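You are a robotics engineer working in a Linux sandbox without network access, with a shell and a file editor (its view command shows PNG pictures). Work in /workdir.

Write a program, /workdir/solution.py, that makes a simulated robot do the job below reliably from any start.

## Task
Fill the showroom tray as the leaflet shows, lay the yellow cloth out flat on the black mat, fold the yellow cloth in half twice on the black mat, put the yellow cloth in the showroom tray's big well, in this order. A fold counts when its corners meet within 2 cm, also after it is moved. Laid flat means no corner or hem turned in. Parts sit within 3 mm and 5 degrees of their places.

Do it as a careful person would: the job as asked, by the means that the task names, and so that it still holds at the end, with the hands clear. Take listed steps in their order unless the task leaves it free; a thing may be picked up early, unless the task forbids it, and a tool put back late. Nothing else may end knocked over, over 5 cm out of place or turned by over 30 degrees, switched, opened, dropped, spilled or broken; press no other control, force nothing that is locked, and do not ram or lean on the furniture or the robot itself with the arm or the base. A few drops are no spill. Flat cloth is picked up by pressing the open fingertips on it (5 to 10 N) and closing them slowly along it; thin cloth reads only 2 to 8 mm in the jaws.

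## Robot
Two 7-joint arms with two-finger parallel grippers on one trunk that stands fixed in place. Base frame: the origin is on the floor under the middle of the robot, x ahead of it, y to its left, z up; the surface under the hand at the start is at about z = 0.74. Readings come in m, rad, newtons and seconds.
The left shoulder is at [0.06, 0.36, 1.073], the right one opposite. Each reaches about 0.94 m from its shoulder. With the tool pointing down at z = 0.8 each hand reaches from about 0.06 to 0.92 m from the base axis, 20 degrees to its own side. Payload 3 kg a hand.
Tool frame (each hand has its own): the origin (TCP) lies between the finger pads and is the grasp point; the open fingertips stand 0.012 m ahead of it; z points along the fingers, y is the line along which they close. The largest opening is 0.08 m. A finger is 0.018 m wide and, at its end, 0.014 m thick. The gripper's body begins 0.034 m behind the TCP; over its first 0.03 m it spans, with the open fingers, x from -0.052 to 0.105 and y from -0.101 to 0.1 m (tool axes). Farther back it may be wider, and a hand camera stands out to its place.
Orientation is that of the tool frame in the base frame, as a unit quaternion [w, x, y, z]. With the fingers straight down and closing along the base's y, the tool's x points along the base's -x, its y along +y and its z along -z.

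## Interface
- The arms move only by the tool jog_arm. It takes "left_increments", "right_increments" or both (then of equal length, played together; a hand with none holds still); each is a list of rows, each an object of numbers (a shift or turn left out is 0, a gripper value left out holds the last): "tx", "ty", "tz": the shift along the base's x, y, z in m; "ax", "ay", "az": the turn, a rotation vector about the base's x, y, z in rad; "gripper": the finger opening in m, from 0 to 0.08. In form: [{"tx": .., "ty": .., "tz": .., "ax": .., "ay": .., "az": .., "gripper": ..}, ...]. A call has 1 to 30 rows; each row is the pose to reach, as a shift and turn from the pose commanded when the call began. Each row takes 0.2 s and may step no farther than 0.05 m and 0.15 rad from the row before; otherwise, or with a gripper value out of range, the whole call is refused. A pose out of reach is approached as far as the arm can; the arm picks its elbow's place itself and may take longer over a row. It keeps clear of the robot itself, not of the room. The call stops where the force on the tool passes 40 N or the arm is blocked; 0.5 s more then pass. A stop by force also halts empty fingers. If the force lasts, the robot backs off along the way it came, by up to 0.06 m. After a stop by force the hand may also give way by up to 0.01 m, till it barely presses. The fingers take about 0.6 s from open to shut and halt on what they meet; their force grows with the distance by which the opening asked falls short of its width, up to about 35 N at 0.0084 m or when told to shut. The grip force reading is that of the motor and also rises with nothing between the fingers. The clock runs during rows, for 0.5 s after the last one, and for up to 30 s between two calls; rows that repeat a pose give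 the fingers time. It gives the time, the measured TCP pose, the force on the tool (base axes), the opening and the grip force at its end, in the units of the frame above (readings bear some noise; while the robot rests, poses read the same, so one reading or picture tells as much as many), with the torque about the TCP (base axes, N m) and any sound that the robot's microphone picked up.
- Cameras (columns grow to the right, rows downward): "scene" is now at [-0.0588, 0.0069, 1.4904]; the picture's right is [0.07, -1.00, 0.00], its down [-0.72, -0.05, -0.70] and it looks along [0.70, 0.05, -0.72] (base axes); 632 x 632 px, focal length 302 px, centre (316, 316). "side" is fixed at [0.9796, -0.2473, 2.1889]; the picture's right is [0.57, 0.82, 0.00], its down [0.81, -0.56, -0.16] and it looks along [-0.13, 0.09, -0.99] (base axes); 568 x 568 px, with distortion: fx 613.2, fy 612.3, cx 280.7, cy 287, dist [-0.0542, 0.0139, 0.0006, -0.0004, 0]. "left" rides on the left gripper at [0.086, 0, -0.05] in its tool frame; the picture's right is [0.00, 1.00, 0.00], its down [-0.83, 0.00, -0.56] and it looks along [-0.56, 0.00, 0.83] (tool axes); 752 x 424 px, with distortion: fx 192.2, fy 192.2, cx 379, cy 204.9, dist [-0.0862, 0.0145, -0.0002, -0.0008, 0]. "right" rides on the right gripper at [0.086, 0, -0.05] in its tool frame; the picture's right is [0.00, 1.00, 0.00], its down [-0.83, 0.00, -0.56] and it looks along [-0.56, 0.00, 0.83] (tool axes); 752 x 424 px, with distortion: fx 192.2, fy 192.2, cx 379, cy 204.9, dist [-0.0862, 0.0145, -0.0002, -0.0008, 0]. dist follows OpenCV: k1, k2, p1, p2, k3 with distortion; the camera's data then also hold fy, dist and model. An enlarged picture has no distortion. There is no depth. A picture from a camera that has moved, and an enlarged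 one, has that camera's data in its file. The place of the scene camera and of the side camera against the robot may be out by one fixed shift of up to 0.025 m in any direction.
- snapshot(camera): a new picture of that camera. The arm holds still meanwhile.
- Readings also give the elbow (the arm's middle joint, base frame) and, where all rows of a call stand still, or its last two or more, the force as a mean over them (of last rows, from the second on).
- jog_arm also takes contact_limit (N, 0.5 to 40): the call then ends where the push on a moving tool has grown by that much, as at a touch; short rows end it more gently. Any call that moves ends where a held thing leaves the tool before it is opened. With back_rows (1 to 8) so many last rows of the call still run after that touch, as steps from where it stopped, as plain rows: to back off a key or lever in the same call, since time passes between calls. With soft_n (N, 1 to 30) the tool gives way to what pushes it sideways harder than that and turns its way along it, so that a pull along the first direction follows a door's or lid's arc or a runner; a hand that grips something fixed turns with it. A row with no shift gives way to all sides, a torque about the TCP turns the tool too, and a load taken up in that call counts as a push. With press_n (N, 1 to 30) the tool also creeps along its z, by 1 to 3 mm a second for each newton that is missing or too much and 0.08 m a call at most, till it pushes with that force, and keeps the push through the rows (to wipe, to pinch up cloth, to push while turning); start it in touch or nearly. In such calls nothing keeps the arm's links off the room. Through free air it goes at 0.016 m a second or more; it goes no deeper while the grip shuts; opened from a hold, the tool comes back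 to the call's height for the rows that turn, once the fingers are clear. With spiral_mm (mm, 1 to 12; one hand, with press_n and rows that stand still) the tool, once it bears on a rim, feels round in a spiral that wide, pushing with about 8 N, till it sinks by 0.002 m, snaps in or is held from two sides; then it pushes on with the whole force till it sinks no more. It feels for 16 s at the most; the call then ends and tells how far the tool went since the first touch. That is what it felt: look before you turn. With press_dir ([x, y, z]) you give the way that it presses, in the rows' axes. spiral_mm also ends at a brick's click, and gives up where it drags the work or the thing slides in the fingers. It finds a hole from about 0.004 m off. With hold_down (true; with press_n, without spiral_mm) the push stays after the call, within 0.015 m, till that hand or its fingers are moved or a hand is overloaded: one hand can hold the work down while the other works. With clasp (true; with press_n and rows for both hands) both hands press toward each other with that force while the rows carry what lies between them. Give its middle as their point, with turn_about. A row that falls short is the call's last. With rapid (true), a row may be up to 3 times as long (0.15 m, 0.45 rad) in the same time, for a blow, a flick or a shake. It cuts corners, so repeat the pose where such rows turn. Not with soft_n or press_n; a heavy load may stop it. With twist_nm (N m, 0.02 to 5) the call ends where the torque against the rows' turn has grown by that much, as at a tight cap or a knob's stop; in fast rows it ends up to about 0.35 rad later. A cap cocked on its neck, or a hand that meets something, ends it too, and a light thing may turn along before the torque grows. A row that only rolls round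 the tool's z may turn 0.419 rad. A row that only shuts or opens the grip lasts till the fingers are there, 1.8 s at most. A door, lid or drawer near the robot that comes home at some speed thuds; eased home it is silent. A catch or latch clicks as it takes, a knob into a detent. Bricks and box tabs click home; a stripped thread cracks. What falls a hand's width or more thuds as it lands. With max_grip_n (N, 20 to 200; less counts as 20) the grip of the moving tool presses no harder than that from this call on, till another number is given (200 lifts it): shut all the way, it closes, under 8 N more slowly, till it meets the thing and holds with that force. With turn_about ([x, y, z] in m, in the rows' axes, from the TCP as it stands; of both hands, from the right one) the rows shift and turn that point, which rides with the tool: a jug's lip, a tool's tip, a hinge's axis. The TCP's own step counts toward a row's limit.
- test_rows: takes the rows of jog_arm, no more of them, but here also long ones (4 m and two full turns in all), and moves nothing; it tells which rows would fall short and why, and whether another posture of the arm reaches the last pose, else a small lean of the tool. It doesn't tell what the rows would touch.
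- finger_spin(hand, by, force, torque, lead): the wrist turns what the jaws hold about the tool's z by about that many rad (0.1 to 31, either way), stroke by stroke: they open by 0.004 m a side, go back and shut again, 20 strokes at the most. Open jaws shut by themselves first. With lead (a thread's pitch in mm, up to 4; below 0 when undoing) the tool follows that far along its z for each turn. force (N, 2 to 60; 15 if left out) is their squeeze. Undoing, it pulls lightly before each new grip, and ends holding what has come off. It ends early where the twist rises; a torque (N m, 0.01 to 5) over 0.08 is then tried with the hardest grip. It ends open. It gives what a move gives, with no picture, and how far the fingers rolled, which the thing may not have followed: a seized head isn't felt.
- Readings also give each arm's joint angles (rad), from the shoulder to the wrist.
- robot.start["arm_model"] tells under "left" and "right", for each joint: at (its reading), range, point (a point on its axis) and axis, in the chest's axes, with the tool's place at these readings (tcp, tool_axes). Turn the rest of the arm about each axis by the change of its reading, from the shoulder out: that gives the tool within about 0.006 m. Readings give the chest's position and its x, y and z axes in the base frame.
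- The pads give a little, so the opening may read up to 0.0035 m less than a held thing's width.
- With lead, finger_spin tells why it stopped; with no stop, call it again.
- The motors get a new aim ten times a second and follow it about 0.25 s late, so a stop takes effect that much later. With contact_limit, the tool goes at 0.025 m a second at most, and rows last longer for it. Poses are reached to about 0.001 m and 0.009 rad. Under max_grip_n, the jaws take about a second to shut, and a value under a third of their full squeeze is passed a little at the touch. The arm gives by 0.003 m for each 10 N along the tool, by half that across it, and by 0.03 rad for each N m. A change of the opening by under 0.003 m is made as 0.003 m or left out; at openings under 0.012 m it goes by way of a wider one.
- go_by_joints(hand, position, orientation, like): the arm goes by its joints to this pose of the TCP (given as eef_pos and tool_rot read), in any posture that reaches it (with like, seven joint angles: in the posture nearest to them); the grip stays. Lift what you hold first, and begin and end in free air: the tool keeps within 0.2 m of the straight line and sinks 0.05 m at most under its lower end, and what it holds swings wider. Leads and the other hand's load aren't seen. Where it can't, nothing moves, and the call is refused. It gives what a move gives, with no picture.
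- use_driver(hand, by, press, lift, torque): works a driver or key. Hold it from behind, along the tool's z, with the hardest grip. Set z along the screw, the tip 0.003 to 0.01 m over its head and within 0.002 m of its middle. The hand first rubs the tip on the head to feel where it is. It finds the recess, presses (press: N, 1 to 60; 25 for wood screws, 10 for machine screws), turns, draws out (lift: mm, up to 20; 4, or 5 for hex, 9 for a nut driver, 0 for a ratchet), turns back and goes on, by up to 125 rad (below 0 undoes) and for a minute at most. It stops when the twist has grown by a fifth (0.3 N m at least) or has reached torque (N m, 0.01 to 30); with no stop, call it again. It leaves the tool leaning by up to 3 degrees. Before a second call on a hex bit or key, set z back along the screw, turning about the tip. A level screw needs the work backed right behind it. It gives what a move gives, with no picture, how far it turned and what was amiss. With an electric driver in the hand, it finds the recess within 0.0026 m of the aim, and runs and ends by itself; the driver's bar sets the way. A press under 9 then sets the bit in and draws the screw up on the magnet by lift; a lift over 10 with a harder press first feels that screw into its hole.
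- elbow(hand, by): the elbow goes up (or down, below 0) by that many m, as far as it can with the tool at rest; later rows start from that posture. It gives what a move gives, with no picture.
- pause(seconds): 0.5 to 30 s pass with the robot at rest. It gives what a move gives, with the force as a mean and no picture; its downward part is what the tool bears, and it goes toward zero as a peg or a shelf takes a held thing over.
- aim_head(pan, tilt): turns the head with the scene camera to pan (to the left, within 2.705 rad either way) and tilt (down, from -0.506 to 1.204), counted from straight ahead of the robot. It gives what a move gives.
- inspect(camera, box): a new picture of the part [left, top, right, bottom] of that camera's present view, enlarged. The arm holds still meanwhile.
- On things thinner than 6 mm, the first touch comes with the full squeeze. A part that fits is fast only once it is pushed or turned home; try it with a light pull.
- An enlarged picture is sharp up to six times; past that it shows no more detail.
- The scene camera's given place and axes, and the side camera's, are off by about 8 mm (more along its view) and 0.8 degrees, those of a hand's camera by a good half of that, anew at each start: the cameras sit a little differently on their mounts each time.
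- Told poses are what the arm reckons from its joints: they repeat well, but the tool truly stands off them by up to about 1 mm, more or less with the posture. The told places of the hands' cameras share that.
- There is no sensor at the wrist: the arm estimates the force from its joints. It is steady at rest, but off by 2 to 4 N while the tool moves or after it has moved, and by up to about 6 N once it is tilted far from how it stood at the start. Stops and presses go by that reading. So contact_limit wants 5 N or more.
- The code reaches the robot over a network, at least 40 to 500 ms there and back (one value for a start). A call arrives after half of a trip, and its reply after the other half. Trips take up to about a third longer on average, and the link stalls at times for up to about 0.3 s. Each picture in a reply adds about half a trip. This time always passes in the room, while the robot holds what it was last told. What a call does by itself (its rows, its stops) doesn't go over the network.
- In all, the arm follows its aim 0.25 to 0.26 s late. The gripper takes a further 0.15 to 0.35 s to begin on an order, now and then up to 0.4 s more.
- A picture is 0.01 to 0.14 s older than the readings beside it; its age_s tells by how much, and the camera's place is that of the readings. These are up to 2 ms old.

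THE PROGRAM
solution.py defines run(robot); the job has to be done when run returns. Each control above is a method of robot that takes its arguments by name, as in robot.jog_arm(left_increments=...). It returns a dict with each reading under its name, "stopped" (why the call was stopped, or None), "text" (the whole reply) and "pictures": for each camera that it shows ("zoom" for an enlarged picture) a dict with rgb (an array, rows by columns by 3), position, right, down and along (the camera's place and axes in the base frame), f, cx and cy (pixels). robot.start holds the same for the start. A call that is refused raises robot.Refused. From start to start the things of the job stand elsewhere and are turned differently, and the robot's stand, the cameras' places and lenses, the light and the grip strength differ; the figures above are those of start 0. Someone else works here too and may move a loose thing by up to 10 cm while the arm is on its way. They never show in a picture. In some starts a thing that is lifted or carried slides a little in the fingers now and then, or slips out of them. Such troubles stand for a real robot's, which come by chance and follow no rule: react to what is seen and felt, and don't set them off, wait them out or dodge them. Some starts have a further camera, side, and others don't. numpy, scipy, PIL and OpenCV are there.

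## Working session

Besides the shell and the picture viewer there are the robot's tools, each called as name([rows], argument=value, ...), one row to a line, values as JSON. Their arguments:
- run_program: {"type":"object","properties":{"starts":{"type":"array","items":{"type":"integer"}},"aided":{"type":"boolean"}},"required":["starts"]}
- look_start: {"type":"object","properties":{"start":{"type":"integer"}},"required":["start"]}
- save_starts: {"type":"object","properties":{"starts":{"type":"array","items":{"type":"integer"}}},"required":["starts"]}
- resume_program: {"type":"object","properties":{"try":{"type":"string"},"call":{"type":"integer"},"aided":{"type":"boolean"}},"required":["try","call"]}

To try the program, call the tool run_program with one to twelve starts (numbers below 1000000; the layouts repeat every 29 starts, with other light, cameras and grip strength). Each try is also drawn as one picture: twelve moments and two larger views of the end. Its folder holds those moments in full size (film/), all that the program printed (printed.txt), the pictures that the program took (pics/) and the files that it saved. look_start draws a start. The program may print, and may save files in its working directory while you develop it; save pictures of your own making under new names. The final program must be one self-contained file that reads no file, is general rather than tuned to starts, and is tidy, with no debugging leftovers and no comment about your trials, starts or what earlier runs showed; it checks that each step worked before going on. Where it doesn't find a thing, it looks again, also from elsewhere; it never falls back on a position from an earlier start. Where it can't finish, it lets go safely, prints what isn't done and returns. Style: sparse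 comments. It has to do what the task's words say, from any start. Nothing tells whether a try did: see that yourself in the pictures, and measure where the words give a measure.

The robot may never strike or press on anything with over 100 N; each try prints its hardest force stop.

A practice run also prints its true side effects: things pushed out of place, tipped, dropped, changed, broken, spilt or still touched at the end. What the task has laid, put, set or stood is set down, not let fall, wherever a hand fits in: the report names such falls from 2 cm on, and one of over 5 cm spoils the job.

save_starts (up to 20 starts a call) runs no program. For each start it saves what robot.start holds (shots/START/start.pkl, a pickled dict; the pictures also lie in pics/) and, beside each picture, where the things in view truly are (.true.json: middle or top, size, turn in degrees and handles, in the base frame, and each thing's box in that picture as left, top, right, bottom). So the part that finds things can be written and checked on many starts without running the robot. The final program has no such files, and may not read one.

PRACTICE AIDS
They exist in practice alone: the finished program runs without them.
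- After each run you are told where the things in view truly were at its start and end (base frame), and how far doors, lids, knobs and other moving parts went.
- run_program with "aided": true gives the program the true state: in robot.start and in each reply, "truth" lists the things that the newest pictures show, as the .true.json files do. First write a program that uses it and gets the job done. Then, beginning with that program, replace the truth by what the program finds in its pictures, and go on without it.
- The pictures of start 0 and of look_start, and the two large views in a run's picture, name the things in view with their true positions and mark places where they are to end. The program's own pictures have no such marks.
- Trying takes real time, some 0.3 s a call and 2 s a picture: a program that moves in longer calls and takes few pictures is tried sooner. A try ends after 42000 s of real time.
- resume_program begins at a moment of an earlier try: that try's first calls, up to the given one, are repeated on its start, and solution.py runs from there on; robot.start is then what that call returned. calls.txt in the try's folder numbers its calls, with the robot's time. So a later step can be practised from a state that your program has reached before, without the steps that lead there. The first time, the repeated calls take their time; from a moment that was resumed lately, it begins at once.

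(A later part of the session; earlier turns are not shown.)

```bash
cd /workdir; sed -n 1,330p src/d_tray.py
```

```text
# ---------------------------------------------------------------- filling the tray

PITCHES = np.array([0, 0.2, 0.35, 0.5, 0.65, 0.8])
IN_HAND = np.array([0.003, 0.0003, 0.003, 0.005, 0.01, 0.005])
PIVOTED = np.array([0.008, 0.0003, 0.008, 0.005, 0.2, 0.005])


def turns_of(kind):
    return np.arange(24) * math.pi / 12 if kind.round else np.arange(4) * math.pi / 2


def span(kind, turn):
    """Width between the jaws when the hand is turned by this against the thing."""
    core = kind.half[:2] - kind.radius
    return 0.019 if kind is BOTTLE else round(2 * (kind.radius + core @ np.abs(along(turn))[::-1]), 4)


def hold_poses(arm, kind, pos, yaw):
    """Hand poses for an upright thing, by turn and pitch; low things are held clear of the pockets' rims."""
    turn, pitch = np.meshgrid(turns_of(kind), PITCHES, indexing='ij')
    if kind.tall:
        ahead, rise = 0 * pitch, kind.half[2] - (0.012 if kind is PACK else 0.007) + 0 * pitch
    else:
        ahead = 0.006 * pitch * np.cos(pitch) - TIP * np.sin(pitch)
        rise = kind.rim + 0.0008 - kind.half[2] + 0.009 * np.sin(pitch) + TIP * np.cos(pitch)
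    yaw = yaw + turn
    return arm.unwrap(np.stack([pos[0] + ahead * np.cos(yaw), pos[1] + ahead * np.sin(yaw), pos[2] + rise,
                                yaw, pitch, 0 * yaw], -1))


def mismatch(part, goal):
    """Distance and turn of a part against its place."""
    period = {PACK: math.pi, WATCH: 2 * math.pi}.get(part.kind, 1e-9)
    return norm(part.pos - goal.pos), abs(wrap(part.yaw - goal.yaw, period))


def next_feeler(tries):
    """Where the pocket most likely is, given these (offset, height) misses; close to it a part sinks into the chamfer."""
    if not tries:
        return np.zeros(2)
    spots = 0.001 * lattice(np.arange(-5, 5.1, 0.5), np.arange(-4, 4.1, 0.5))
    offsets, heights = map(np.array, zip(*tries))
    off = np.abs(spots[:, None] - offsets).max(-1)
    rims = heights + np.clip(0.0024 - off, 0, 0.0018)
    rims -= rims.sum(1, keepdims=True) / (len(tries) + 1)
    cost = ((spots / [0.002, 0.0016]) ** 2).sum(1) + np.minimum((rims / 0.0006) ** 2, 5).sum(1) + 8 * (off < 0.0009).sum(1)
    return spots[np.argmin(cost)]


def failures(failed, arm, poses):
    """How often this arm has already failed at about these poses."""
    return sum(np.linalg.norm((poses - pose) * [1, 1, 1, 0.03, 0.03, 0], axis=-1) < 0.012
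               for other, pose in failed if other is arm)


class Holds:
    """The ways in which a hand may hold a part at one place: their merits, and the loose parts in their way."""

    def __init__(self, room, arm, part, place, skew, margin, failed):
        self.arm, self.part, self.place, self.skew = arm, part, place, skew
        self.poses = poses = hold_poses(arm, part.kind, place.pos, place.yaw + skew)
        self.openings = np.array([span(part.kind, turn + skew) + margin for turn in turns_of(part.kind)])
        gaps = {}
        for opening in set(self.openings):
            rows = self.openings == opening
            for owner, gap in room.gaps(arm, poses[rows], opening, [p for p in room.parts if p is not part]).items():
                gaps.setdefault(owner, np.zeros(poses.shape[:2]))[rows] = gap.reshape(-1, len(PITCHES))
        slack = np.minimum(arm.slack(poses), arm.slack(raised(poses, 0.09)))
        slack[np.linalg.norm(poses[..., :2] - room.berth(room.rig.other(arm))[:2], axis=-1) < 0.26] = -1
        blocked = np.array([gap <= 0.002 for gap in gaps.values()])
        loose = np.array([owner is not None and not owner.placed for owner in gaps])
        nearest = np.where(blocked, 0.008, list(gaps.values())).min(0, initial=0.008)
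        merit = nearest + 0.3 * np.minimum(slack, 0.03) - 0.006 * PITCHES
        merit -= 0.4 * failures(failed, arm, poses) + 1.5 * (arm.bend(poses) < 0.1)
        self.merit = np.where((slack > 0.004) & ~blocked[~loose].any(0), merit, -np.inf)
        self.owners, self.blocked = [owner for owner, free in zip(gaps, loose) if free], np.moveaxis(blocked[loose], 0, -1)

    def ways(self, put=None):
        """The best hold for each set of blockers, best first; with put, holds that serve at both places."""
        merit, blocked = self.merit[:, None], self.blocked[:, None]
        if put:
            index = np.arange(len(merit))
            alike = (index[:, None] - index) % {PACK: 2, WATCH: 4}.get(self.part.kind, 1) == 0
            swing = np.abs(self.poses[:, None, :, 3] - put.poses[..., 3])
            merit = np.where(alike[..., None], merit + put.merit - 0.001 * swing, -np.inf)
            blocked = blocked | put.blocked
        merit, ways = merit - blocked.sum(-1), {}
        for i, j, p in zip(*np.unravel_index(np.argsort(-merit, axis=None)[:np.isfinite(merit).sum()], merit.shape)):
            crowd = tuple(itertools.compress(self.owners, blocked[i, j, p]))
            if crowd not in ways:
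                hands = [(self.arm, holds.poses[k, p], holds.openings[k]) for holds, k in ((self, i), (put, j)) if holds]
                width = span(self.part.kind, turns_of(self.part.kind)[i])
                ways[crowd] = Move(merit[i, j, p], crowd, hands, self.arm, self.part, width, self.skew, put and put.place)
            if not crowd:
                break
        return list(ways.values())

    def free(self, put=None):
        return next((move for move in self.ways(put) if not move.crowd), None)


Move = collections.namedtuple('Move', 'merit crowd hands arm part width skew goal')


class Filler:
    def __init__(self, room):
        self.room, self.rig = room, room.rig
        tray = room.tray

        def place(kind, colour, xy):
            return Thing(kind, colour, tray.world(at(xy, kind.half[2])), tray.yaw - math.pi / 2)

        self.steps = [[place(CHARGER, 'blue', ring) for ring in RINGS[:4]],
                      [place(WATCH, colour, POCKETS[colour]) for colour in ORDER],
                      [place(PACK, colour, SLOTS[colour]) for colour in ORDER],
                      [place(BOTTLE, 'sky', RINGS[4])]]
        self.yard = cv2.convexHull(np.array([part.pos[:2] for part in room.parts], np.float32))
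        self.failed, self.vacated, self.checked = [], [], None

    # -- planning

    def final(self, place):
        return any(place in step for step in self.steps)

    def holds(self, arm, part, place=None, skew=0):
        return Holds(self.room, arm, part, place or part, skew, 0.006 if self.final(place) else 0.011, self.failed)

    def grips(self, part):
        """The holds of both hands; askew to the part's sides only where no square one reaches it."""
        for size in (0, 0.2, 0.4, 0.6) * (not part.fallen):
            found = [self.holds(arm, part, skew=skew) for arm in self.rig.arms[::-1] for skew in {size, -size}]
            found = [holds for holds in found if np.isfinite(holds.merit).any()]
            if found or part.kind.round:
                return found
        return []

    def spots(self, part):
        """Free places, the best first: the big well for tall parts, else roomy ones on the table."""
        room, height = self.room, part.kind.half[2]
        low, high = self.yard.min((0, 1)), self.yard.max((0, 1))
        spots = [at(xy, room.table + height) for xy in
                 itertools.product(np.arange(low[0], high[0], 0.02), np.arange(low[1], high[1], 0.02))
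                 if cv2.pointPolygonTest(self.yard, tuple(map(float, xy)), True) > 0.01 and room.off_mat(xy) > 0.005]
        spots += list(room.tray.world(lattice((-0.055, 0), (-0.055, 0, 0.055), [height])))
        others = [other for other in room.parts if other is not part]

        def merit(spot):
            far = [(norm((other.pos - spot)[:2]), other) for other in others]
            if min(d for d, _ in far) < 0.048 or norm((spot - part.pos)[:2]) < 0.005:
                return -1
            clash = [d for d, other in far if not other.placed and other.kind.tall != part.kind.tall]
            return min(clash + [0.14]) + 0.3 * min(0.08, *(d for d, _ in far)) - 0.03 * norm(spot - part.pos) + \
                0.2 * (part.kind.tall and self.in_well(spot))

        def visits(spot):
            return sum(name == str(part) and norm((pos - spot)[:2]) < 0.03 for name, pos in self.vacated)

        return sorted((spot for spot in spots if merit(spot) > 0), key=lambda spot: visits(spot) - merit(spot))

    def in_well(self, pos):
        return np.abs((pos - self.room.tray.pos) @ self.room.tray.rot)[:2].max() < 0.085

    def aside(self, part, put=None, spared=()):
        """A move to a free spot, clear of the spared hand poses, from which the right hand gets the part (to put)."""
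        right = self.rig.right
        yaws = [0.0] if part.kind.round else np.arange(0, math.pi * (1 + (part.kind is WATCH)), math.pi / 6)
        for take in self.grips(part):
            moves, tried = [], set()
            for rank, spot in enumerate(self.spots(part) if take.free() else []):
                for place in (Thing(part.kind, part.colour, spot, yaw) for yaw in yaws):
                    if any(self.room.gaps(hand, pose, opening, [place])[place][0] < 0.006
                           for hand, pose, opening in spared):
                        continue
                    move = take.free(self.holds(take.arm, part, place, take.skew))
                    then = move and next(iter(self.holds(right, part, place).ways(put)), None)
                    if then and not (put and then.crowd):
                        moves.append(move._replace(merit=move.merit + max(then.merit, -0.01) - 0.0002 * rank))
                        tried.add(rank)
                if len(tried) >= (1 if self.in_well(spot) else 5):
                    break
            if moves:
                return max(moves, key=lambda move: move.merit)
        return None

    def clear(self, move, spared=(), depth=0):
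        """A move that takes away one of the parts that block this one."""
        spared = [*spared, *move.hands]
        found = next(filter(None, (self.aside(blocker, spared=spared) for blocker in move.crowd)), None)
        if found or depth > 1:
            return found
        ways = [way for blocker in move.crowd for take in self.grips(blocker) for way in take.ways()
                if way.crowd and move.part not in way.crowd]
        ways = sorted(ways, key=lambda way: -way.merit)[:3]
        return next(filter(None, (self.clear(way, spared, depth + 1) for way in ways)), None)

    def crosswise(self, part):
        """Hand poses and widths for a fallen part, with the jaws across it and first near its top."""
        kind, top = part.kind, part.rot[:, 2]
        sides = [(unit(np.cross(UP, top)), span(kind, 0))] if kind.round else \
            [(part.rot[:, k], 2 * kind.half[k]) for k in np.argsort(np.abs(part.rot[2, :2])) if abs(part.rot[2, k]) < 0.75]
        for end, (side, width), rise, pitch, sign in itertools.product(
                (1, 0, -1), sides, (0, 0.006, 0.011), (0, -0.25, -0.35, 0.3, 0.55), (1, -1)):
            ahead = unit(np.cross(UP, sign * side))
            rot = np.c_[ahead, sign * side, np.cross(ahead, sign * side)]
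            grip = part.pos + end * top * (kind.half[2] - 0.01) - rise * rot[:, 2]
            grip[2] = max(grip[2], self.room.floor(grip[:2]) + 0.017)
            yield np.r_[grip, tool_angles(rot @ rot_vec([0, pitch, 0]), 0)], width

    def righting(self, move, tips, spots):
        """The move, ended at a free spot where the part stands (tip 0) or lies with its top toward the shoulder."""
        room, part, (arm, start, opening) = self.room, move.part, move.hands[0]
        rot, others = tool_rot(start[3:]), [other for other in room.parts if other is not part]
        ahead, _, down = part.rot[:, 2] @ rot
        for tip, spot, turn in itertools.product(tips, spots, (0, 0.5, -0.3, 0.75, 1.0, 2.0, 3.0)):
            pitch = wrap(math.atan2(ahead, -down) + tip)
            if not -0.4 < pitch < (0.8 if tip else 1.4) or pitch > 0.8 and not 0 < turn <= 1 or \
                    tip and (turn > 1 or self.in_well(spot) or any(norm(other.pos - spot) < 0.075 for other in others)):
                continue
            angles = arm.azimuth(spot) + arm.side * turn + math.pi * (tip < 0), pitch, 0
            swing = tool_rot(angles) @ rot.T
            goal = Thing(part.kind, part.colour, spot).rest(swing @ part.rot, room.floor(spot[:2]))
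            end = arm.unwrap(np.r_[goal.pos + swing @ (start[:3] - part.pos), angles])
            if arm.slack(end) > 0.03 and not failures(self.failed, arm, end) and room.gap(arm, end, opening, others)[0] > 0.003:
                ended = move._replace(hands=[move.hands[0], (arm, end, opening)], goal=goal)
                if self.carriage(ended, start):
                    return ended
        return None

    def raising(self, part):
        """A move that stands a fallen part up; else one that lays it handier, or clears the way to it."""
        room, moves = self.room, []
        others, spots = [other for other in room.parts if other is not part], self.spots(part)
        for (pose, width), arm in itertools.product(self.crosswise(part), self.rig.arms[::-1]):
            start, opening = arm.unwrap(pose), width + 0.011 + 0.02 * abs(pose[5])
            if min(arm.slack([start, raised(start, 0.09)])) > 0.004 and failures(self.failed, arm, start) < 2:
                gaps = room.gaps(arm, start, opening, others)
                crowd = tuple(other for other in others if gaps[other][0] < 0.002)
                moves += [Move(0, crowd, [(arm, start, opening)], arm, part, width, 0, None)] * bool(gaps[None][0] > 0.001)
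        lowest, highest = (0.01, 1) if part.kind.tall else (0.008, 0.0125)
        high = [move for move in moves if lowest < (move.hands[0][1][:3] - part.pos) @ part.rot[:, 2] < highest]
        tries = [(move, [0]) for move in high] + [(move, [-QUARTER, QUARTER]) for move in moves if part.kind.tall]
        found = next(filter(None, (self.righting(move, tips, spots) for move, tips in tries if not move.crowd)), None)
        blocked = {move.crowd: move for move in moves[::-1] if move.crowd}
        return found or next(filter(None, (self.clear(blocked[crowd]) for crowd in sorted(blocked, key=len))), None)

    def plan(self, goals):
        right, options = self.rig.right, []
        for part in self.room.parts:
            goal = next((goal for goal in goals if (goal.kind, goal.colour) == (part.kind, part.colour)), None)
            if goal and not part.placed and not part.fallen and (part.button_known or part.kind is not WATCH):
                put = self.holds(right, part, goal)
                options += [(way.merit, way, None) for way in self.holds(right, part).ways(put)]
                options += [(way.merit - 1.1 - 0.3 * (way.arm is not right), way, put) for take in self.grips(part)
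                            for way in take.ways()]
                options += [(way.merit - 3, way, None) for way in put.ways() if way.crowd]
        for _, way, put in sorted(options, key=lambda option: -option[0])[:25]:
            move = self.clear(way) if way.crowd else self.aside(way.part, put) if put else way
            if move:
                return move
        moves = (self.aside(part) for part in self.room.parts
                 if part.kind.tall and not part.placed and not self.in_well(part.pos))
        return next((move for move in moves if move and self.in_well(move.goal.pos)), None)

    # -- looking

    def close_view(self, arm, part):
        return arm.camera.zoom(part.world(cube([0, 0, 0], part.kind.half + 0.012)))

    def read_button(self, watch):
        """Turn the watch head's frame so that its button is on the +x side."""
        room, arm = self.room, self.rig.right
        room.park(self.rig.left)
        sights = sorted(((side, swing) for side in (0, math.pi) for swing in (0, 0.5, -0.5)),
                        key=lambda s: abs(s[1]) + 0.5 * math.cos(watch.yaw + sum(s) - arm.azimuth(watch.pos)))
        for side, swing in sights:
            eye = watch.pos + at(0.15 * along(watch.yaw + side + swing), 0.17)
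            line = np.linspace(watch.pos, eye, 40)[:20]
            if any(box_gap((line - part.pos) @ part.rot, -part.kind.half, part.kind.half).min() < 0.01
                   for part in room.parts if part.kind.tall):
                continue
            if not room.aim(arm, watch.pos, [eye]):
                continue
            view, seen = self.close_view(arm, watch), copy.copy(watch)
            others = [part for part in room.parts if part is not watch]
            fit([seen], [view], others, reaches=(0.005, 0.003, 0.002, 0.001, 0.001))
            if seen.support < 0.4:
                return False
            side = button_side(view, seen, others)
            if side:
                watch.rot, watch.button_known = seen.rot @ rot_z(math.pi * (side < 0)), True
                return True
        return True

    def strays(self, arm):
        """The loose parts that the hand's camera should show, but that are no longer where they were."""
        room, view, gone = self.room, arm.camera.snap(), []
        for part in room.parts:
            others = [other for other in room.parts if other is not part]
            pixels = view.project(part.world(part.kind.skin))
            if part.placed or norm(part.pos - view.eye) > 0.3 or not view.sees(pixels, 5).all() or \
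                    sample(hidden_mask(view, part, others), pixels).mean() > 0.25:
                continue
            for close in (False, True):
                seen = copy.copy(part)
                fit([seen], [self.close_view(arm, part) if close else view], others, reaches=(0.004, 0.002, 0.001))
                if seen.support > 0.2 and norm(seen.pos - part.pos) < 0.006:
                    break
            else:
                gone.append(part)
        return gone

    def refind(self, parts):
        room = self.room
        room.parts = [part for part in room.parts if part not in parts]
        room.locate([(part.kind, part.colour) for part in parts], [part.pos[:2] for part in parts])
        for old, new in itertools.product(parts, room.parts):
            if old.placed and str(old) == str(new) and not new.fallen and norm(new.pos - old.placed.pos) < 0.003:
                new.rot, new.sunk, new.placed = old.rot, old.sunk, old.placed

    # -- moving

    def carriage(self, move, start):
        """The lowest free way for the part, held at this pose, to its goal."""
        room, part, load = self.room, move.part, copy.copy(move.part)
        rot = tool_rot(start[3:])
        load.pos, load.rot = (part.pos - start[:3] - 0.007 * part.kind.tall * UP) @ rot, rot.T @ part.rot
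        _, end, opening = move.hands[1]
        heights = room.table + end[2] - room.floor(move.goal.pos[:2]) + np.array([0.02, 0.028, 0.037, 0.044, 0.055, 0.075, 0.1])
```

```bash
cd /workdir; sed -n 330,529p src/d_tray.py
```

```text
        heights = room.table + end[2] - room.floor(move.goal.pos[:2]) + np.array([0.02, 0.028, 0.037, 0.044, 0.055, 0.075, 0.1])
        others = [other for other in room.parts if other is not part]
        return room.route(move.arm, start, end, heights[heights > start[2] + 0.003], opening, others, load)

    def take(self, move):
        """Grip the part; tell the way to its goal if that worked."""
        room, arm, part = self.room, move.arm, move.part
        _, pose, opening = move.hands[0]
        way = self.carriage(move, pose)
        if not way or not room.travel(arm, level(pose, room.table + 0.105), opening):
            note('no way', bool(way))
            self.failed += [(arm, pose), (arm, move.hands[1][1])][:2 - bool(way)]
            return None
        gone = [] if self.checked is part else self.strays(arm)
        before, others = copy.copy(part), [other for other in room.parts if other is not part]
        fit([part], [self.close_view(arm, part)], others, reaches=(0.006, 0.004, 0.002, 0.001, 0.001))
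        self.checked = part if gone else None
        if part.support < 0.35 or gone:
            note('gone', *gone, part.support)
            self.refind(set(gone) | ({part} if part.support < 0.35 else set()))
            return None
        turn = part.rot @ before.rot.T
        if norm(part.pos - before.pos) > 0.003 or abs(heading(turn[:, 0])) > 0.1:
            note('moved', part.pos - before.pos)
            return None
        pose = np.r_[part.pos + turn @ (pose[:3] - before.pos), pose[3] + heading(turn[:, 0]), pose[4:]]
        if arm.go(level(pose, arm.pos[2] - 0.004), pose, speed=0.05, contact_limit=8):
            arm.grip(0.0, rows=1, max_grip_n=25)
            if move.width - 0.005 < arm.width < opening - 0.008:
                return [level(pose, way[0][2]), *way[1:]]
            note('bad grip', arm.width)
        self.let_go(arm, opening)
        self.failed.append((arm, pose))
        self.refind([part])
        return None

    def drag(self, part):
        """Draw a lying part that no hold reaches into the open, under the fingertips; tell whether a hand got to it."""
        room, others = self.room, [other for other in self.room.parts if other is not part]
        shift = 0.04 * unit((room.tray.pos[:2] if self.in_well(part.pos) else self.yard.mean((0, 1))) - part.pos[:2])
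        top, angles = at(part.pos, 2 * part.pos[2] - part.lowest + 0.005), lattice(SIXTHS, (0, 0.3, 0.6), [0])
        for arm in self.rig.arms[::-1]:
            poses = arm.unwrap(np.c_[top - TIP * tool_rot(angles)[..., 2], angles])
            spare = np.min([np.minimum(arm.slack(some), room.gap(arm, some, 0.003, others))
                            for some in (poses, moved(poses, shift), raised(poses, 0.09))], axis=0)
            pose = poses[np.argmax(np.minimum(spare, 0.01) - 0.005 * angles[:, 1])]
            room.park(self.rig.other(arm))
            if spare.max() > 0.003 and room.travel(arm, raised(pose, 0.09), 0.003):
                note('drag', part, pose, shift)
                if arm.go(pose, speed=0.05, contact_limit=8):
                    arm.go(*[pose] * 8, moved(pose, shift), speed=0.02, press_n=7, press_dir=[0, 0, -1])
                self.let_go(arm, 0.003)
                self.refind([part])
                return True
        return False

    def let_go(self, arm, opening):
        arm.grip(opening, rows=3)
        for _ in range(3):
            if arm.go(raised(arm.pose, 0.02), level(arm.pose, max(self.room.table + 0.115, arm.pos[2] + 0.03)), speed=0.12):
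                break

    def look_in_hand(self, arm, part):
        """See how the held part has slid or swung between the fingers."""
        view, seen = self.close_view(arm, part), copy.copy(part)
        fit([seen], [view], play=IN_HAND, frame=arm.rot, reaches=(0.008, 0.006, 0.004, 0.002, 0.001, 0.001))
        if part.kind.tall and seen.support < 0.55:
            guesses = []
            for swing, slide in itertools.product((0, 0.3, -0.3, 0.6, -0.6, 0.9, -0.9, 1.2, -1.2), (0.011, 0)):
                guess, turn = copy.copy(part), rot_vec(swing * arm.rot[:, 1])
                guess.pos, guess.rot = arm.pos + turn @ (part.pos - arm.pos) + slide * arm.rot[:, 2], turn @ part.rot
                guesses.append(guess)
            swung = best_fit(guesses, [view], (), PIVOTED, arm.rot)
            if swung.support > seen.support + 0.1:
                seen, part.rot = swung, swung.rot
        note('in hand', part, seen, arm)
        slide, sight = (seen.pos - part.pos) * (seen.support > 0.35), (part.pos - view.eye) / norm((part.pos - view.eye)[:2])
        # One view tells little about how far off a small part is.
        slide -= sight * np.clip(slide[:2] @ sight[:2], -0.002, 0.002) * (not part.kind.tall)
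        part.pos = part.pos + slide * ramp(np.array([norm(slide[:2])] * 2 + [abs(slide[2])]), 0.0012, 0.0025)

    def lower(self, arm, part, goal):
        """Bring the held part down into its place; tell whether it went in, feeling about if it meets a rim."""
        pose, before, tries = arm.pose, arm.pos, []
        foot = part.pos + (goal.rot[:, 2] - part.rot[:, 2]) * part.kind.half[2] * self.final(goal)
        offset = (foot - arm.pos) @ arm.rot * [1, 0, 1]
        while len(tries) < 12:
            feeler = next_feeler(tries)
            pose[:3] = goal.pos - tool_rot(pose[3:]) @ offset + rot_z(pose[3]) @ at(feeler, 0)
            above = raised(pose, part.kind.rim + 0.003)
            if tries:
                arm.go(level(arm.pose, max(arm.pos[2] + 0.002, above[2])), speed=0.03)
            if arm.go(level(pose, max(arm.pos[2] - 0.003, above[2])), above, speed=0.05, contact_limit=8):
                arm.go(pose, speed=0.012, contact_limit=6)
            note('lowered', part, arm.pos - pose[:3], feeler * 1000)
            height = arm.pos[2] - pose[2]
            if arm.lost or height < 0.55 * part.kind.rim or not self.final(goal):
                return True
            tries.append((feeler + ((arm.pos - pose[:3]) @ rot_z(pose[3]))[:2], height - part.kind.rim))
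            if len(tries) > 1 and min(excess for _, excess in tries) > 0.005:
                break
        part.pos = part.pos + arm.pos - before
        return False

    def carry(self, arm, part, way):
        """Take the held part along this way; tell whether it got there."""
        width, offset, turn = arm.width, (part.pos - arm.pos) @ arm.rot, arm.rot.T @ part.rot
        arrived = arm.go(way[0], speed=0.05) and arm.go(*way[1:], speed=0.06 if part.kind.tall else 0.11)
        part.pos, part.rot, part.sunk = arm.pos + arm.rot @ offset, arm.rot @ turn, 0.0
        if not arrived and not arm.lost and arm.width > width - 0.005:
            arm.go(raised(arm.pose, self.room.table + part.kind.half[2] - part.pos[2]), speed=0.03, contact_limit=7)
        return arrived and arm.width > width - 0.005

    def follow_tray(self, measured=None):
        riders = [part for part in self.room.parts if part is not measured and self.room.off_tray(part.pos[:2]) < 0]
        self.room.follow_tray(riders + [goal for step in self.steps for goal in step])

    def make(self, move):
        room, arm, part, goal = self.room, move.arm, move.part, move.goal
        way = self.take(move)
        if not way:
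            return
        origin, opening, place = copy.copy(part), max(arm.width + 0.008, move.hands[1][2]), goal
        part.placed = False
        self.vacated.append((str(part), origin.pos))
        for _ in range(4):
            if not self.carry(arm, part, way):
                note('carry failed', part, arm.width, self.rig.last['stopped'])
                self.failed += [(arm, move.hands[1][1])] * (not arm.lost)
                self.let_go(arm, move.hands[0][2])
                self.refind([part])
                return
            self.look_in_hand(arm, part)
            held = move._replace(hands=[(arm, arm.pose, opening)])
            rescue = part.rot[:, 2] @ place.rot[:, 2] < 0.99 and self.righting(held, [0, -QUARTER, QUARTER], self.spots(part))
            if rescue:
                note('move', rescue)
                place, way = rescue.goal, self.carriage(rescue, arm.pose)
                continue
            if self.lower(arm, part, place):
                break
            place, way = origin, way[::-1]
        self.let_go(arm, opening)
        part.pos, part.rot = place.pos.copy(), place.rot @ rot_z(move.skew / 2)
        part.sunk = (room.tray.pos[2] + part.kind.rim + 0.001) * self.final(place)
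        fit([part], [self.close_view(arm, part)], room.parts, reaches=(0.006, 0.005, 0.003, 0.002, 0.001, 0.001))
        note('set down', part, place, mismatch(part, place))
        play = 0.0027 + 0.0018 * part.kind.tall
        if self.final(goal) and (place is not goal or mismatch(part, goal)[0] > 0.8 * play):
            self.follow_tray(part)
        off, turned = mismatch(part, goal)
        if part.support < 0.3:
            self.refind([part])
        elif self.final(goal) and off < play and turned < 0.075:
            part.placed = goal

    def unseated(self):
        """The placed parts that a look from above no longer shows in their places."""
        room, gone = self.room, []
        self.follow_tray()
        views = [view for spot in ((0.17, -0.04), (0, -0.12))
                 for view in room.look_down(self.rig.right, room.tray.world(at(spot, 0))[:2], 0.14, 0.26 * UP)]
        for part in room.parts:
            seen = copy.copy(part)
            fit([seen], views, [other for other in room.parts if other is not part], reaches=(0.004, 0.002, 0.001))
            note('check', seen, part.placed)
            if seen.support < 0.15 or mismatch(seen, part.placed)[0] > 0.004 + 0.002 * part.kind.tall:
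                gone.append(part)
        return gone

    def next_move(self, goals):
        due = [part for part in self.room.parts if part.kind is goals[0].kind and not part.placed]
        watches = [part for part in due if part.kind is WATCH and not part.fallen]
        move = next(filter(None, (self.raising(part) for part in self.room.parts if part.fallen)), None)
        if not move and not any(watch.button_known for watch in watches):
            lost = [watch for watch in watches if not self.read_button(watch)]
            if lost:
                return self.refind(lost)
        move = move or self.plan(goals) or next(filter(None, map(self.aside, watches)), None)
        if not move and not any(self.drag(part) for part in due if part.fallen or not part.kind.tall):
            raise Trouble(f'no way to get at the {goals[0]}')
        return move

    def fill(self):
        for _ in range(60):
            filled = [part.placed for part in self.room.parts]
            goals = next(filter(None, ([goal for goal in step if goal not in filled] for step in self.steps)), None)
            if not goals:
                gone = self.unseated()
                if gone:
                    self.refind(gone)
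                if all(part.placed for part in self.room.parts):
                    return
                continue
            move = self.next_move(goals)
            if move:
                self.room.park(self.rig.other(move.arm))
                note('move', move)
                self.make(move)
        raise Trouble('the tray is not filled')
```

View /workdir/runs/126_start258/film.png

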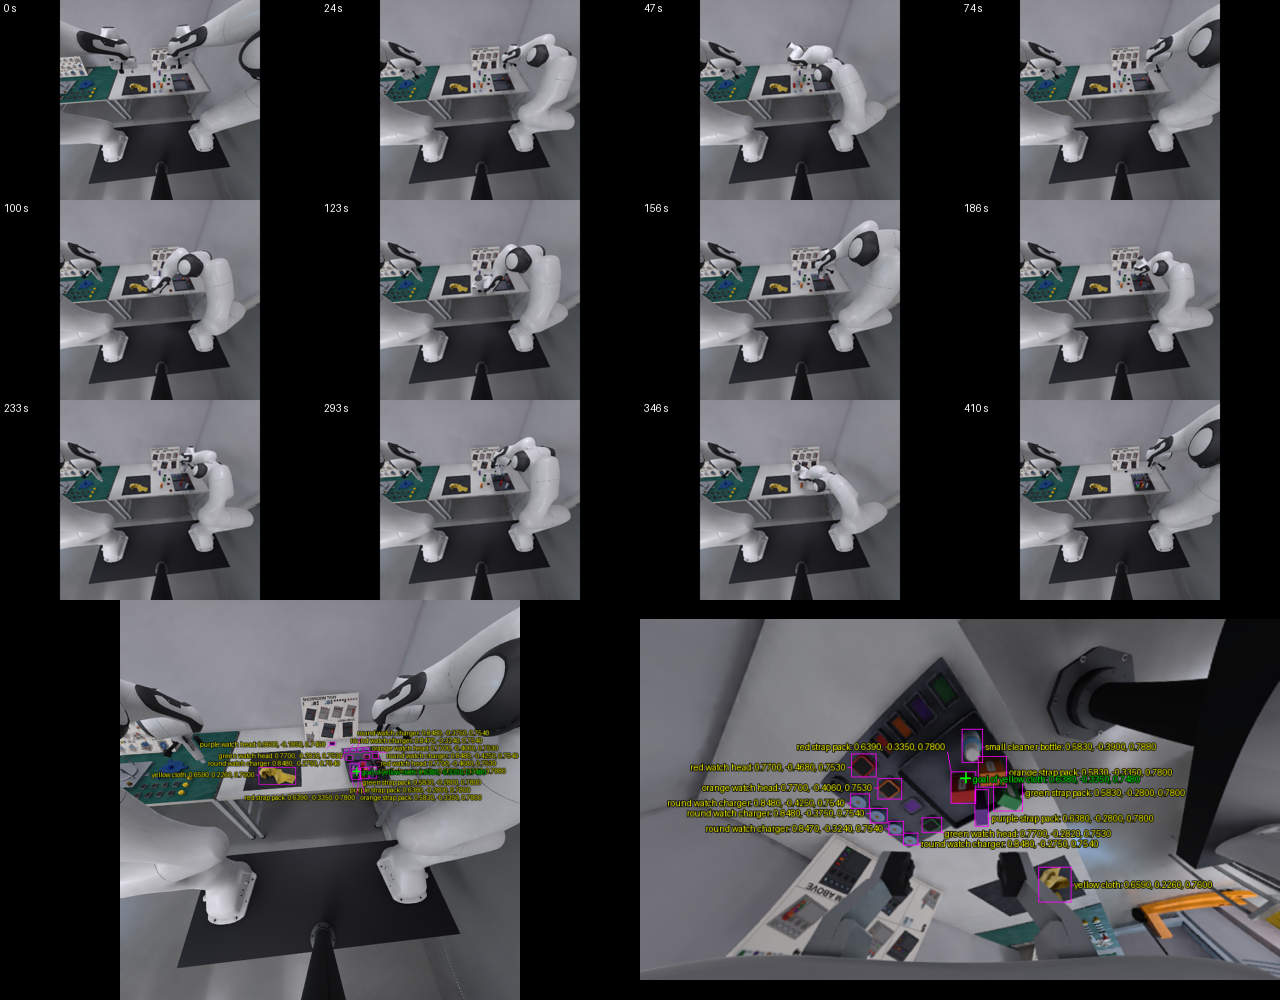

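```bash
cd /workdir; sed -n 1,338p src/a_core.py
```

```text
"""Fill the showroom tray, lay the cloth flat, fold it twice and put it in the big well."""
import collections
import copy
import itertools
import math

import cv2
import numpy as np
from scipy import ndimage, optimize
from scipy.spatial.transform import Rotation

UP = np.array([0.0, 0.0, 1.0])
TIP = 0.012


class Trouble(Exception):
    """A step failed and could not be made good."""


def norm(v):
    return float(np.linalg.norm(v))


def unit(v):
    return np.asarray(v, float) / max(norm(v), 1e-12)


def wrap(a, period=2 * math.pi):
    return (a + period / 2) % period - period / 2


def heading(v):
    return math.atan2(v[1], v[0])


def along(a):
    return np.array([math.cos(a), math.sin(a)])


def perp(v):
    return np.array([-v[1], v[0]])


def at(xy, z):
    return np.array([xy[0], xy[1], z], float)


def lattice(*axes):
    return np.array(list(itertools.product(*axes)), float)


def rot_z(a):
    c, s = math.cos(a), math.sin(a)
    return np.array([[c, -s, 0], [s, c, 0], [0, 0, 1.0]])


def rot_vec(v):
    return cv2.Rodrigues(np.asarray(v, float))[0]


def tool_rot(angles):
    """Yaw of the camera side, pitch of the fingers toward that side, roll along the jaws."""
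    euler = np.reshape(angles, (-1, 3)) * [1, -1, 1] + [0, 0, math.pi]
    return Rotation.from_euler('ZYX', euler).as_matrix().reshape(*np.shape(angles), 3)


def row_count(change, speed):
    return max(1, math.ceil(max(norm(change[:3]) / (0.2 * speed), np.abs(change[3:]).sum() / 0.135)))


def moved(pose, shift, up=0.0):
    return pose + np.r_[shift, up, 0, 0, 0]


def raised(pose, by):
    return moved(pose, (0, 0), by)


def level(pose, z):
    return raised(pose, z - pose[2])


def tool_angles(rot, near_yaw):
    yaw = math.atan2(rot[1, 0], rot[0, 0])
    return np.array([near_yaw + wrap(yaw - near_yaw), math.asin(np.clip(rot[2, 0], -1, 1)),
                     math.atan2(-rot[2, 1], -rot[2, 2])])


# ---------------------------------------------------------------- arms

class Arm:
    def __init__(self, rig, name):
        self.rig, self.name = rig, name
        self.side = 1 if name == 'left' else -1
        model = rig.robot.start['arm_model'][name]
        points = np.array(model['point'])
        self.shoulder = points[0] + rig.robot.start['chest position']
        self.stretch = norm(points[3] - points[0]) + norm(points[4] - points[3])
        tool_z = np.array(model['tool_axes'])[:, 2]
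        hand = np.array(model['tcp']) - points[5]
        self.hand_length = abs(float(hand @ tool_z))
        self.hand_offset = math.sqrt(hand @ hand - self.hand_length ** 2)
        self.angles = np.array([self.side * math.pi, 0, 0])
        self.opening = 0.08

    def read(self, key):
        return self.rig.last[f'{self.name}_{key}']

    @property
    def pos(self):
        return np.array(self.read('eef_pos'))

    @property
    def rot(self):
        w, x, y, z = self.read('tool_rot')
        return Rotation.from_quat([x, y, z, w]).as_matrix()

    @property
    def width(self):
        return self.read('grip_width')

    @property
    def pose(self):
        return np.r_[self.pos, self.angles]

    @property
    def lost(self):
        """Whether the last move ended because the held thing left this hand."""
        reason = self.rig.last['stopped'] or ''
        return 'left the tool' in reason and f'{self.name} hand' in reason

    def azimuth(self, p):
        out = np.asarray(p)[..., :2] - self.shoulder[:2]
        return np.arctan2(out[..., 1], out[..., 0])

    def wrist(self, poses):
        axis = tool_rot(poses[..., 3:])[..., 2]
        back = poses[..., :3] - self.hand_length * axis
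        out = back - self.shoulder
        out = out - (out * axis).sum(-1, keepdims=True) * axis
        return back - self.hand_offset * out / np.linalg.norm(out, axis=-1, keepdims=True)

    def slack(self, poses):
        """Reach to spare at these poses (position and angles), in m; below 0 also past the wrist's range."""
        poses = np.asarray(poses, float)
        turn = self.side * (poses[..., 3] - self.azimuth(poses))
        spare = self.stretch - np.linalg.norm(self.wrist(poses) - self.shoulder, axis=-1)
        return np.where((turn < -0.35) | (turn > 5.0), -1.0, spare)

    def bend(self, poses):
        """About how far the wrist is bent down at these poses; where it comes straight, the elbow swings out."""
        poses = np.asarray(poses, float)
        out = self.wrist(poses) - self.shoulder
        far = np.linalg.norm(out, axis=-1)
        forearm = np.arccos(-out[..., 2] / far) - np.arccos(np.minimum(far / self.stretch, 1))
        return forearm - poses[..., 4] * np.cos(poses[..., 3] - self.azimuth(poses))

    def unwrap(self, poses):
        """The same poses, their yaws turned into the wrist's range."""
        poses = np.array(poses, float)
        azimuth = self.azimuth(poses)
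        poses[..., 3] = azimuth + self.side * ((self.side * (poses[..., 3] - azimuth) + 0.8) % (2 * math.pi) - 0.8)
        return poses

    def settle(self, pose):
        """Go to a pose in free air by the joints, into the plain elbow-up posture."""
        p, angles, azimuth = pose[:3], pose[3:], self.azimuth(pose)
        x, y, z, w = Rotation.from_matrix(tool_rot(angles)).as_quat()
        like = [-self.side * azimuth, 0.6, 0, 1.6, 0, 1.0, self.side * (angles[0] - azimuth) - math.pi]
        reply = self.rig.robot.go_by_joints(hand=self.name, position=[float(v) for v in p],
                                            orientation=[w, x, y, z], like=[float(v) for v in like])
        self.angles = np.array(angles, float)
        self.rig.note(reply)

    def go(self, *stops, **options):
        return self.rig.go({self: stops}, **options)

    def grip(self, opening, rows=3, **options):
        self.opening = opening
        return self.rig.jog({self: [{'gripper': opening}] * rows}, **options)


class Rig:
    def __init__(self, robot):
        self.robot = robot
        self.last = robot.start
        self.left, self.right = Arm(self, 'left'), Arm(self, 'right')
        self.arms = (self.left, self.right)
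        self.note(robot.start)
        self.head = Camera(self, 'scene')
        for arm in self.arms:
            arm.camera = Camera(self, arm.name, arm)

    def note(self, reply):
        self.last = reply
        for arm in self.arms:
            arm.angles = tool_angles(arm.rot, arm.angles[0])
        return reply

    def other(self, arm):
        return self.left if arm is self.right else self.right

    def jog(self, rows, **options):
        return self.note(self.robot.jog_arm(**{f'{a.name}_increments': r for a, r in rows.items()}, **options))

    def pause(self, seconds):
        self.note(self.robot.pause(seconds=seconds))

    def go(self, stops, speed=0.22, opening=None, **options):
        """Move each arm through its poses, in step with the other; tell whether they got there."""
        for arm in stops:
            if arm.read('elbow')[2] < arm.shoulder[2] - 0.1:
                self.note(self.robot.elbow(hand=arm.name, by=0.25))
        path = {arm: [arm.pose] for arm in stops}
        for ends in zip(*stops.values()):
            count = max(row_count(end - path[arm][-1], speed) for arm, end in zip(stops, ends))
            for arm, end in zip(stops, ends):
                path[arm] += list(np.linspace(path[arm][-1], end, count + 1)[1:])
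        total = len(next(iter(path.values()))) - 1
        done = 0
        while done < total:
            count = min(30, total - done)
            while any(abs(path[a][done + k][3] - path[a][done][3]) > 2.6 for a in path for k in range(count + 1)):
                count -= 1
            rows = {arm: self.rows(arm, path[arm][done:done + count + 1], opening) for arm in path}
            reply = self.jog(rows, **options)
            if reply['stopped'] or 'out of reach' in reply['text']:
                return False
            done += count
        return True

    @staticmethod
    def rows(arm, poses, opening):
        p0, r0 = arm.pos, arm.rot
        shift_lag = poses[0][:3] - p0
        turn_lag = Rotation.from_matrix(tool_rot(poses[0][3:]) @ r0.T).as_rotvec()
        if opening is not None:
            arm.opening = opening
        rows = []
        for k, pose in enumerate(poses[1:], 1):
            caught = min(1.0, k * 0.004 / max(norm(shift_lag), 1e-9), k * 0.01 / max(norm(turn_lag), 1e-9))
            shift = pose[:3] - p0 - (1 - caught) * shift_lag
            turn = Rotation.from_matrix(tool_rot(pose[3:]) @ r0.T @ rot_vec((caught - 1) * turn_lag)).as_rotvec()
            row = dict(zip(('tx', 'ty', 'tz', 'ax', 'ay', 'az'), map(float, np.r_[shift, turn])))
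            if opening is not None:
                row['gripper'] = float(opening)
            rows.append(row)
        return rows


# ---------------------------------------------------------------- cameras

class View:
    """One picture; its camera's told place is corrected by that camera's mount error."""

    def __init__(self, data, camera):
        self.rgb, self.camera = data['rgb'], camera
        self.told_pos = np.array(data['position'], float)
        u, _, vt = np.linalg.svd(np.array([data['right'], data['down'], data['along']], float).T)
        self.told_rot = u @ vt
        self.focal = np.array([data['f'], data.get('fy', data['f'])])
        self.centre = np.array([data['cx'], data['cy']]) - 0.5
        self.dist = np.array(data['dist'], float) if 'dist' in data else None
        self.size = np.array(self.rgb.shape[1::-1])
        self.hands = {arm.name: (arm.pos, arm.rot, arm.width) for arm in camera.rig.arms}
        self.tints = {}

    def pose(self):
        mount = self.camera.mount
        return self.told_pos + self.told_rot @ mount[:3], self.told_rot @ rot_vec(mount[3:])

    @property
    def eye(self):
        return self.pose()[0]

    def project(self, points):
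        pos, rot = self.pose()
        q = (np.asarray(points, float) - pos) @ rot
        xy = q[..., :2] / np.maximum(q[..., 2:], 1e-3)
        if self.dist is not None:
            k1, k2, p1, p2, k3 = self.dist
            x, y = xy[..., 0], xy[..., 1]
            r2 = x * x + y * y
            k = 1 + r2 * (k1 + r2 * (k2 + r2 * k3))
            xy = np.stack([x * k + 2 * p1 * x * y + p2 * (r2 + 2 * x * x),
                           y * k + p1 * (r2 + 2 * y * y) + 2 * p2 * x * y], -1)
        return xy * self.focal + self.centre

    def rays(self, pixels):
        pixels = np.asarray(pixels, float)
        xy = ((pixels - self.centre) / self.focal).reshape(-1, 1, 2)
        if self.dist is not None:
            xy = cv2.undistortPointsIter(xy, np.eye(3), self.dist, None, None,
                                         (cv2.TERM_CRITERIA_COUNT, 30, 0))
        return (np.c_[xy.reshape(-1, 2), np.ones(len(xy))] @ self.pose()[1].T).reshape(*pixels.shape[:-1], 3)

    def on_plane(self, pixels, z):
        pos, rays = self.eye, self.rays(pixels)
        return pos + rays * (z - pos[2]) / rays[..., 2:]

    def sees(self, pixels, margin=0):
        return np.all((pixels >= margin) & (pixels <= self.size - 1 - margin), -1)


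class Camera:
    def __init__(self, rig, name, arm=None):
        self.rig, self.name, self.arm = rig, name, arm
        self.mount = np.zeros(6)
        self.gain = np.ones(3)
        pictures = rig.robot.start['pictures']
        self.whole = View(pictures[name], self) if name in pictures else None

    def snap(self):
        self.whole = View(self.rig.robot.snapshot(camera=self.name)['pictures'][self.name], self)
        return self.whole

    def expected(self):
        """The last whole view, moved to where the camera is now."""
        view = copy.copy(self.whole or self.snap())
        if self.arm:
            pos, rot, _ = view.hands[self.name]
            turn = self.arm.rot @ rot.T
            view.told_pos, view.told_rot = self.arm.pos + turn @ (view.told_pos - pos), turn @ view.told_rot
        return view

    def zoom(self, points):
        """An enlarged picture that holds these points."""
        view = self.expected()
        pixels = np.clip(view.project(np.reshape(points, (-1, 3))), 0, view.size)
        half = np.maximum(np.ptp(pixels, axis=0) / 2, view.size / 14)
        middle = np.clip((pixels.max(0) + pixels.min(0)) / 2, view.size / 14, view.size * 13 / 14)
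        box = np.r_[np.maximum(middle - half, 0), np.minimum(middle + half, view.size)]
        reply = self.rig.robot.inspect(camera=self.name, box=[int(v) for v in box])
        return View(reply['pictures']['zoom'], self)


def cube(centre, half):
    return np.asarray(centre) + np.array(list(itertools.product((-1, 1), repeat=3))) * half
```

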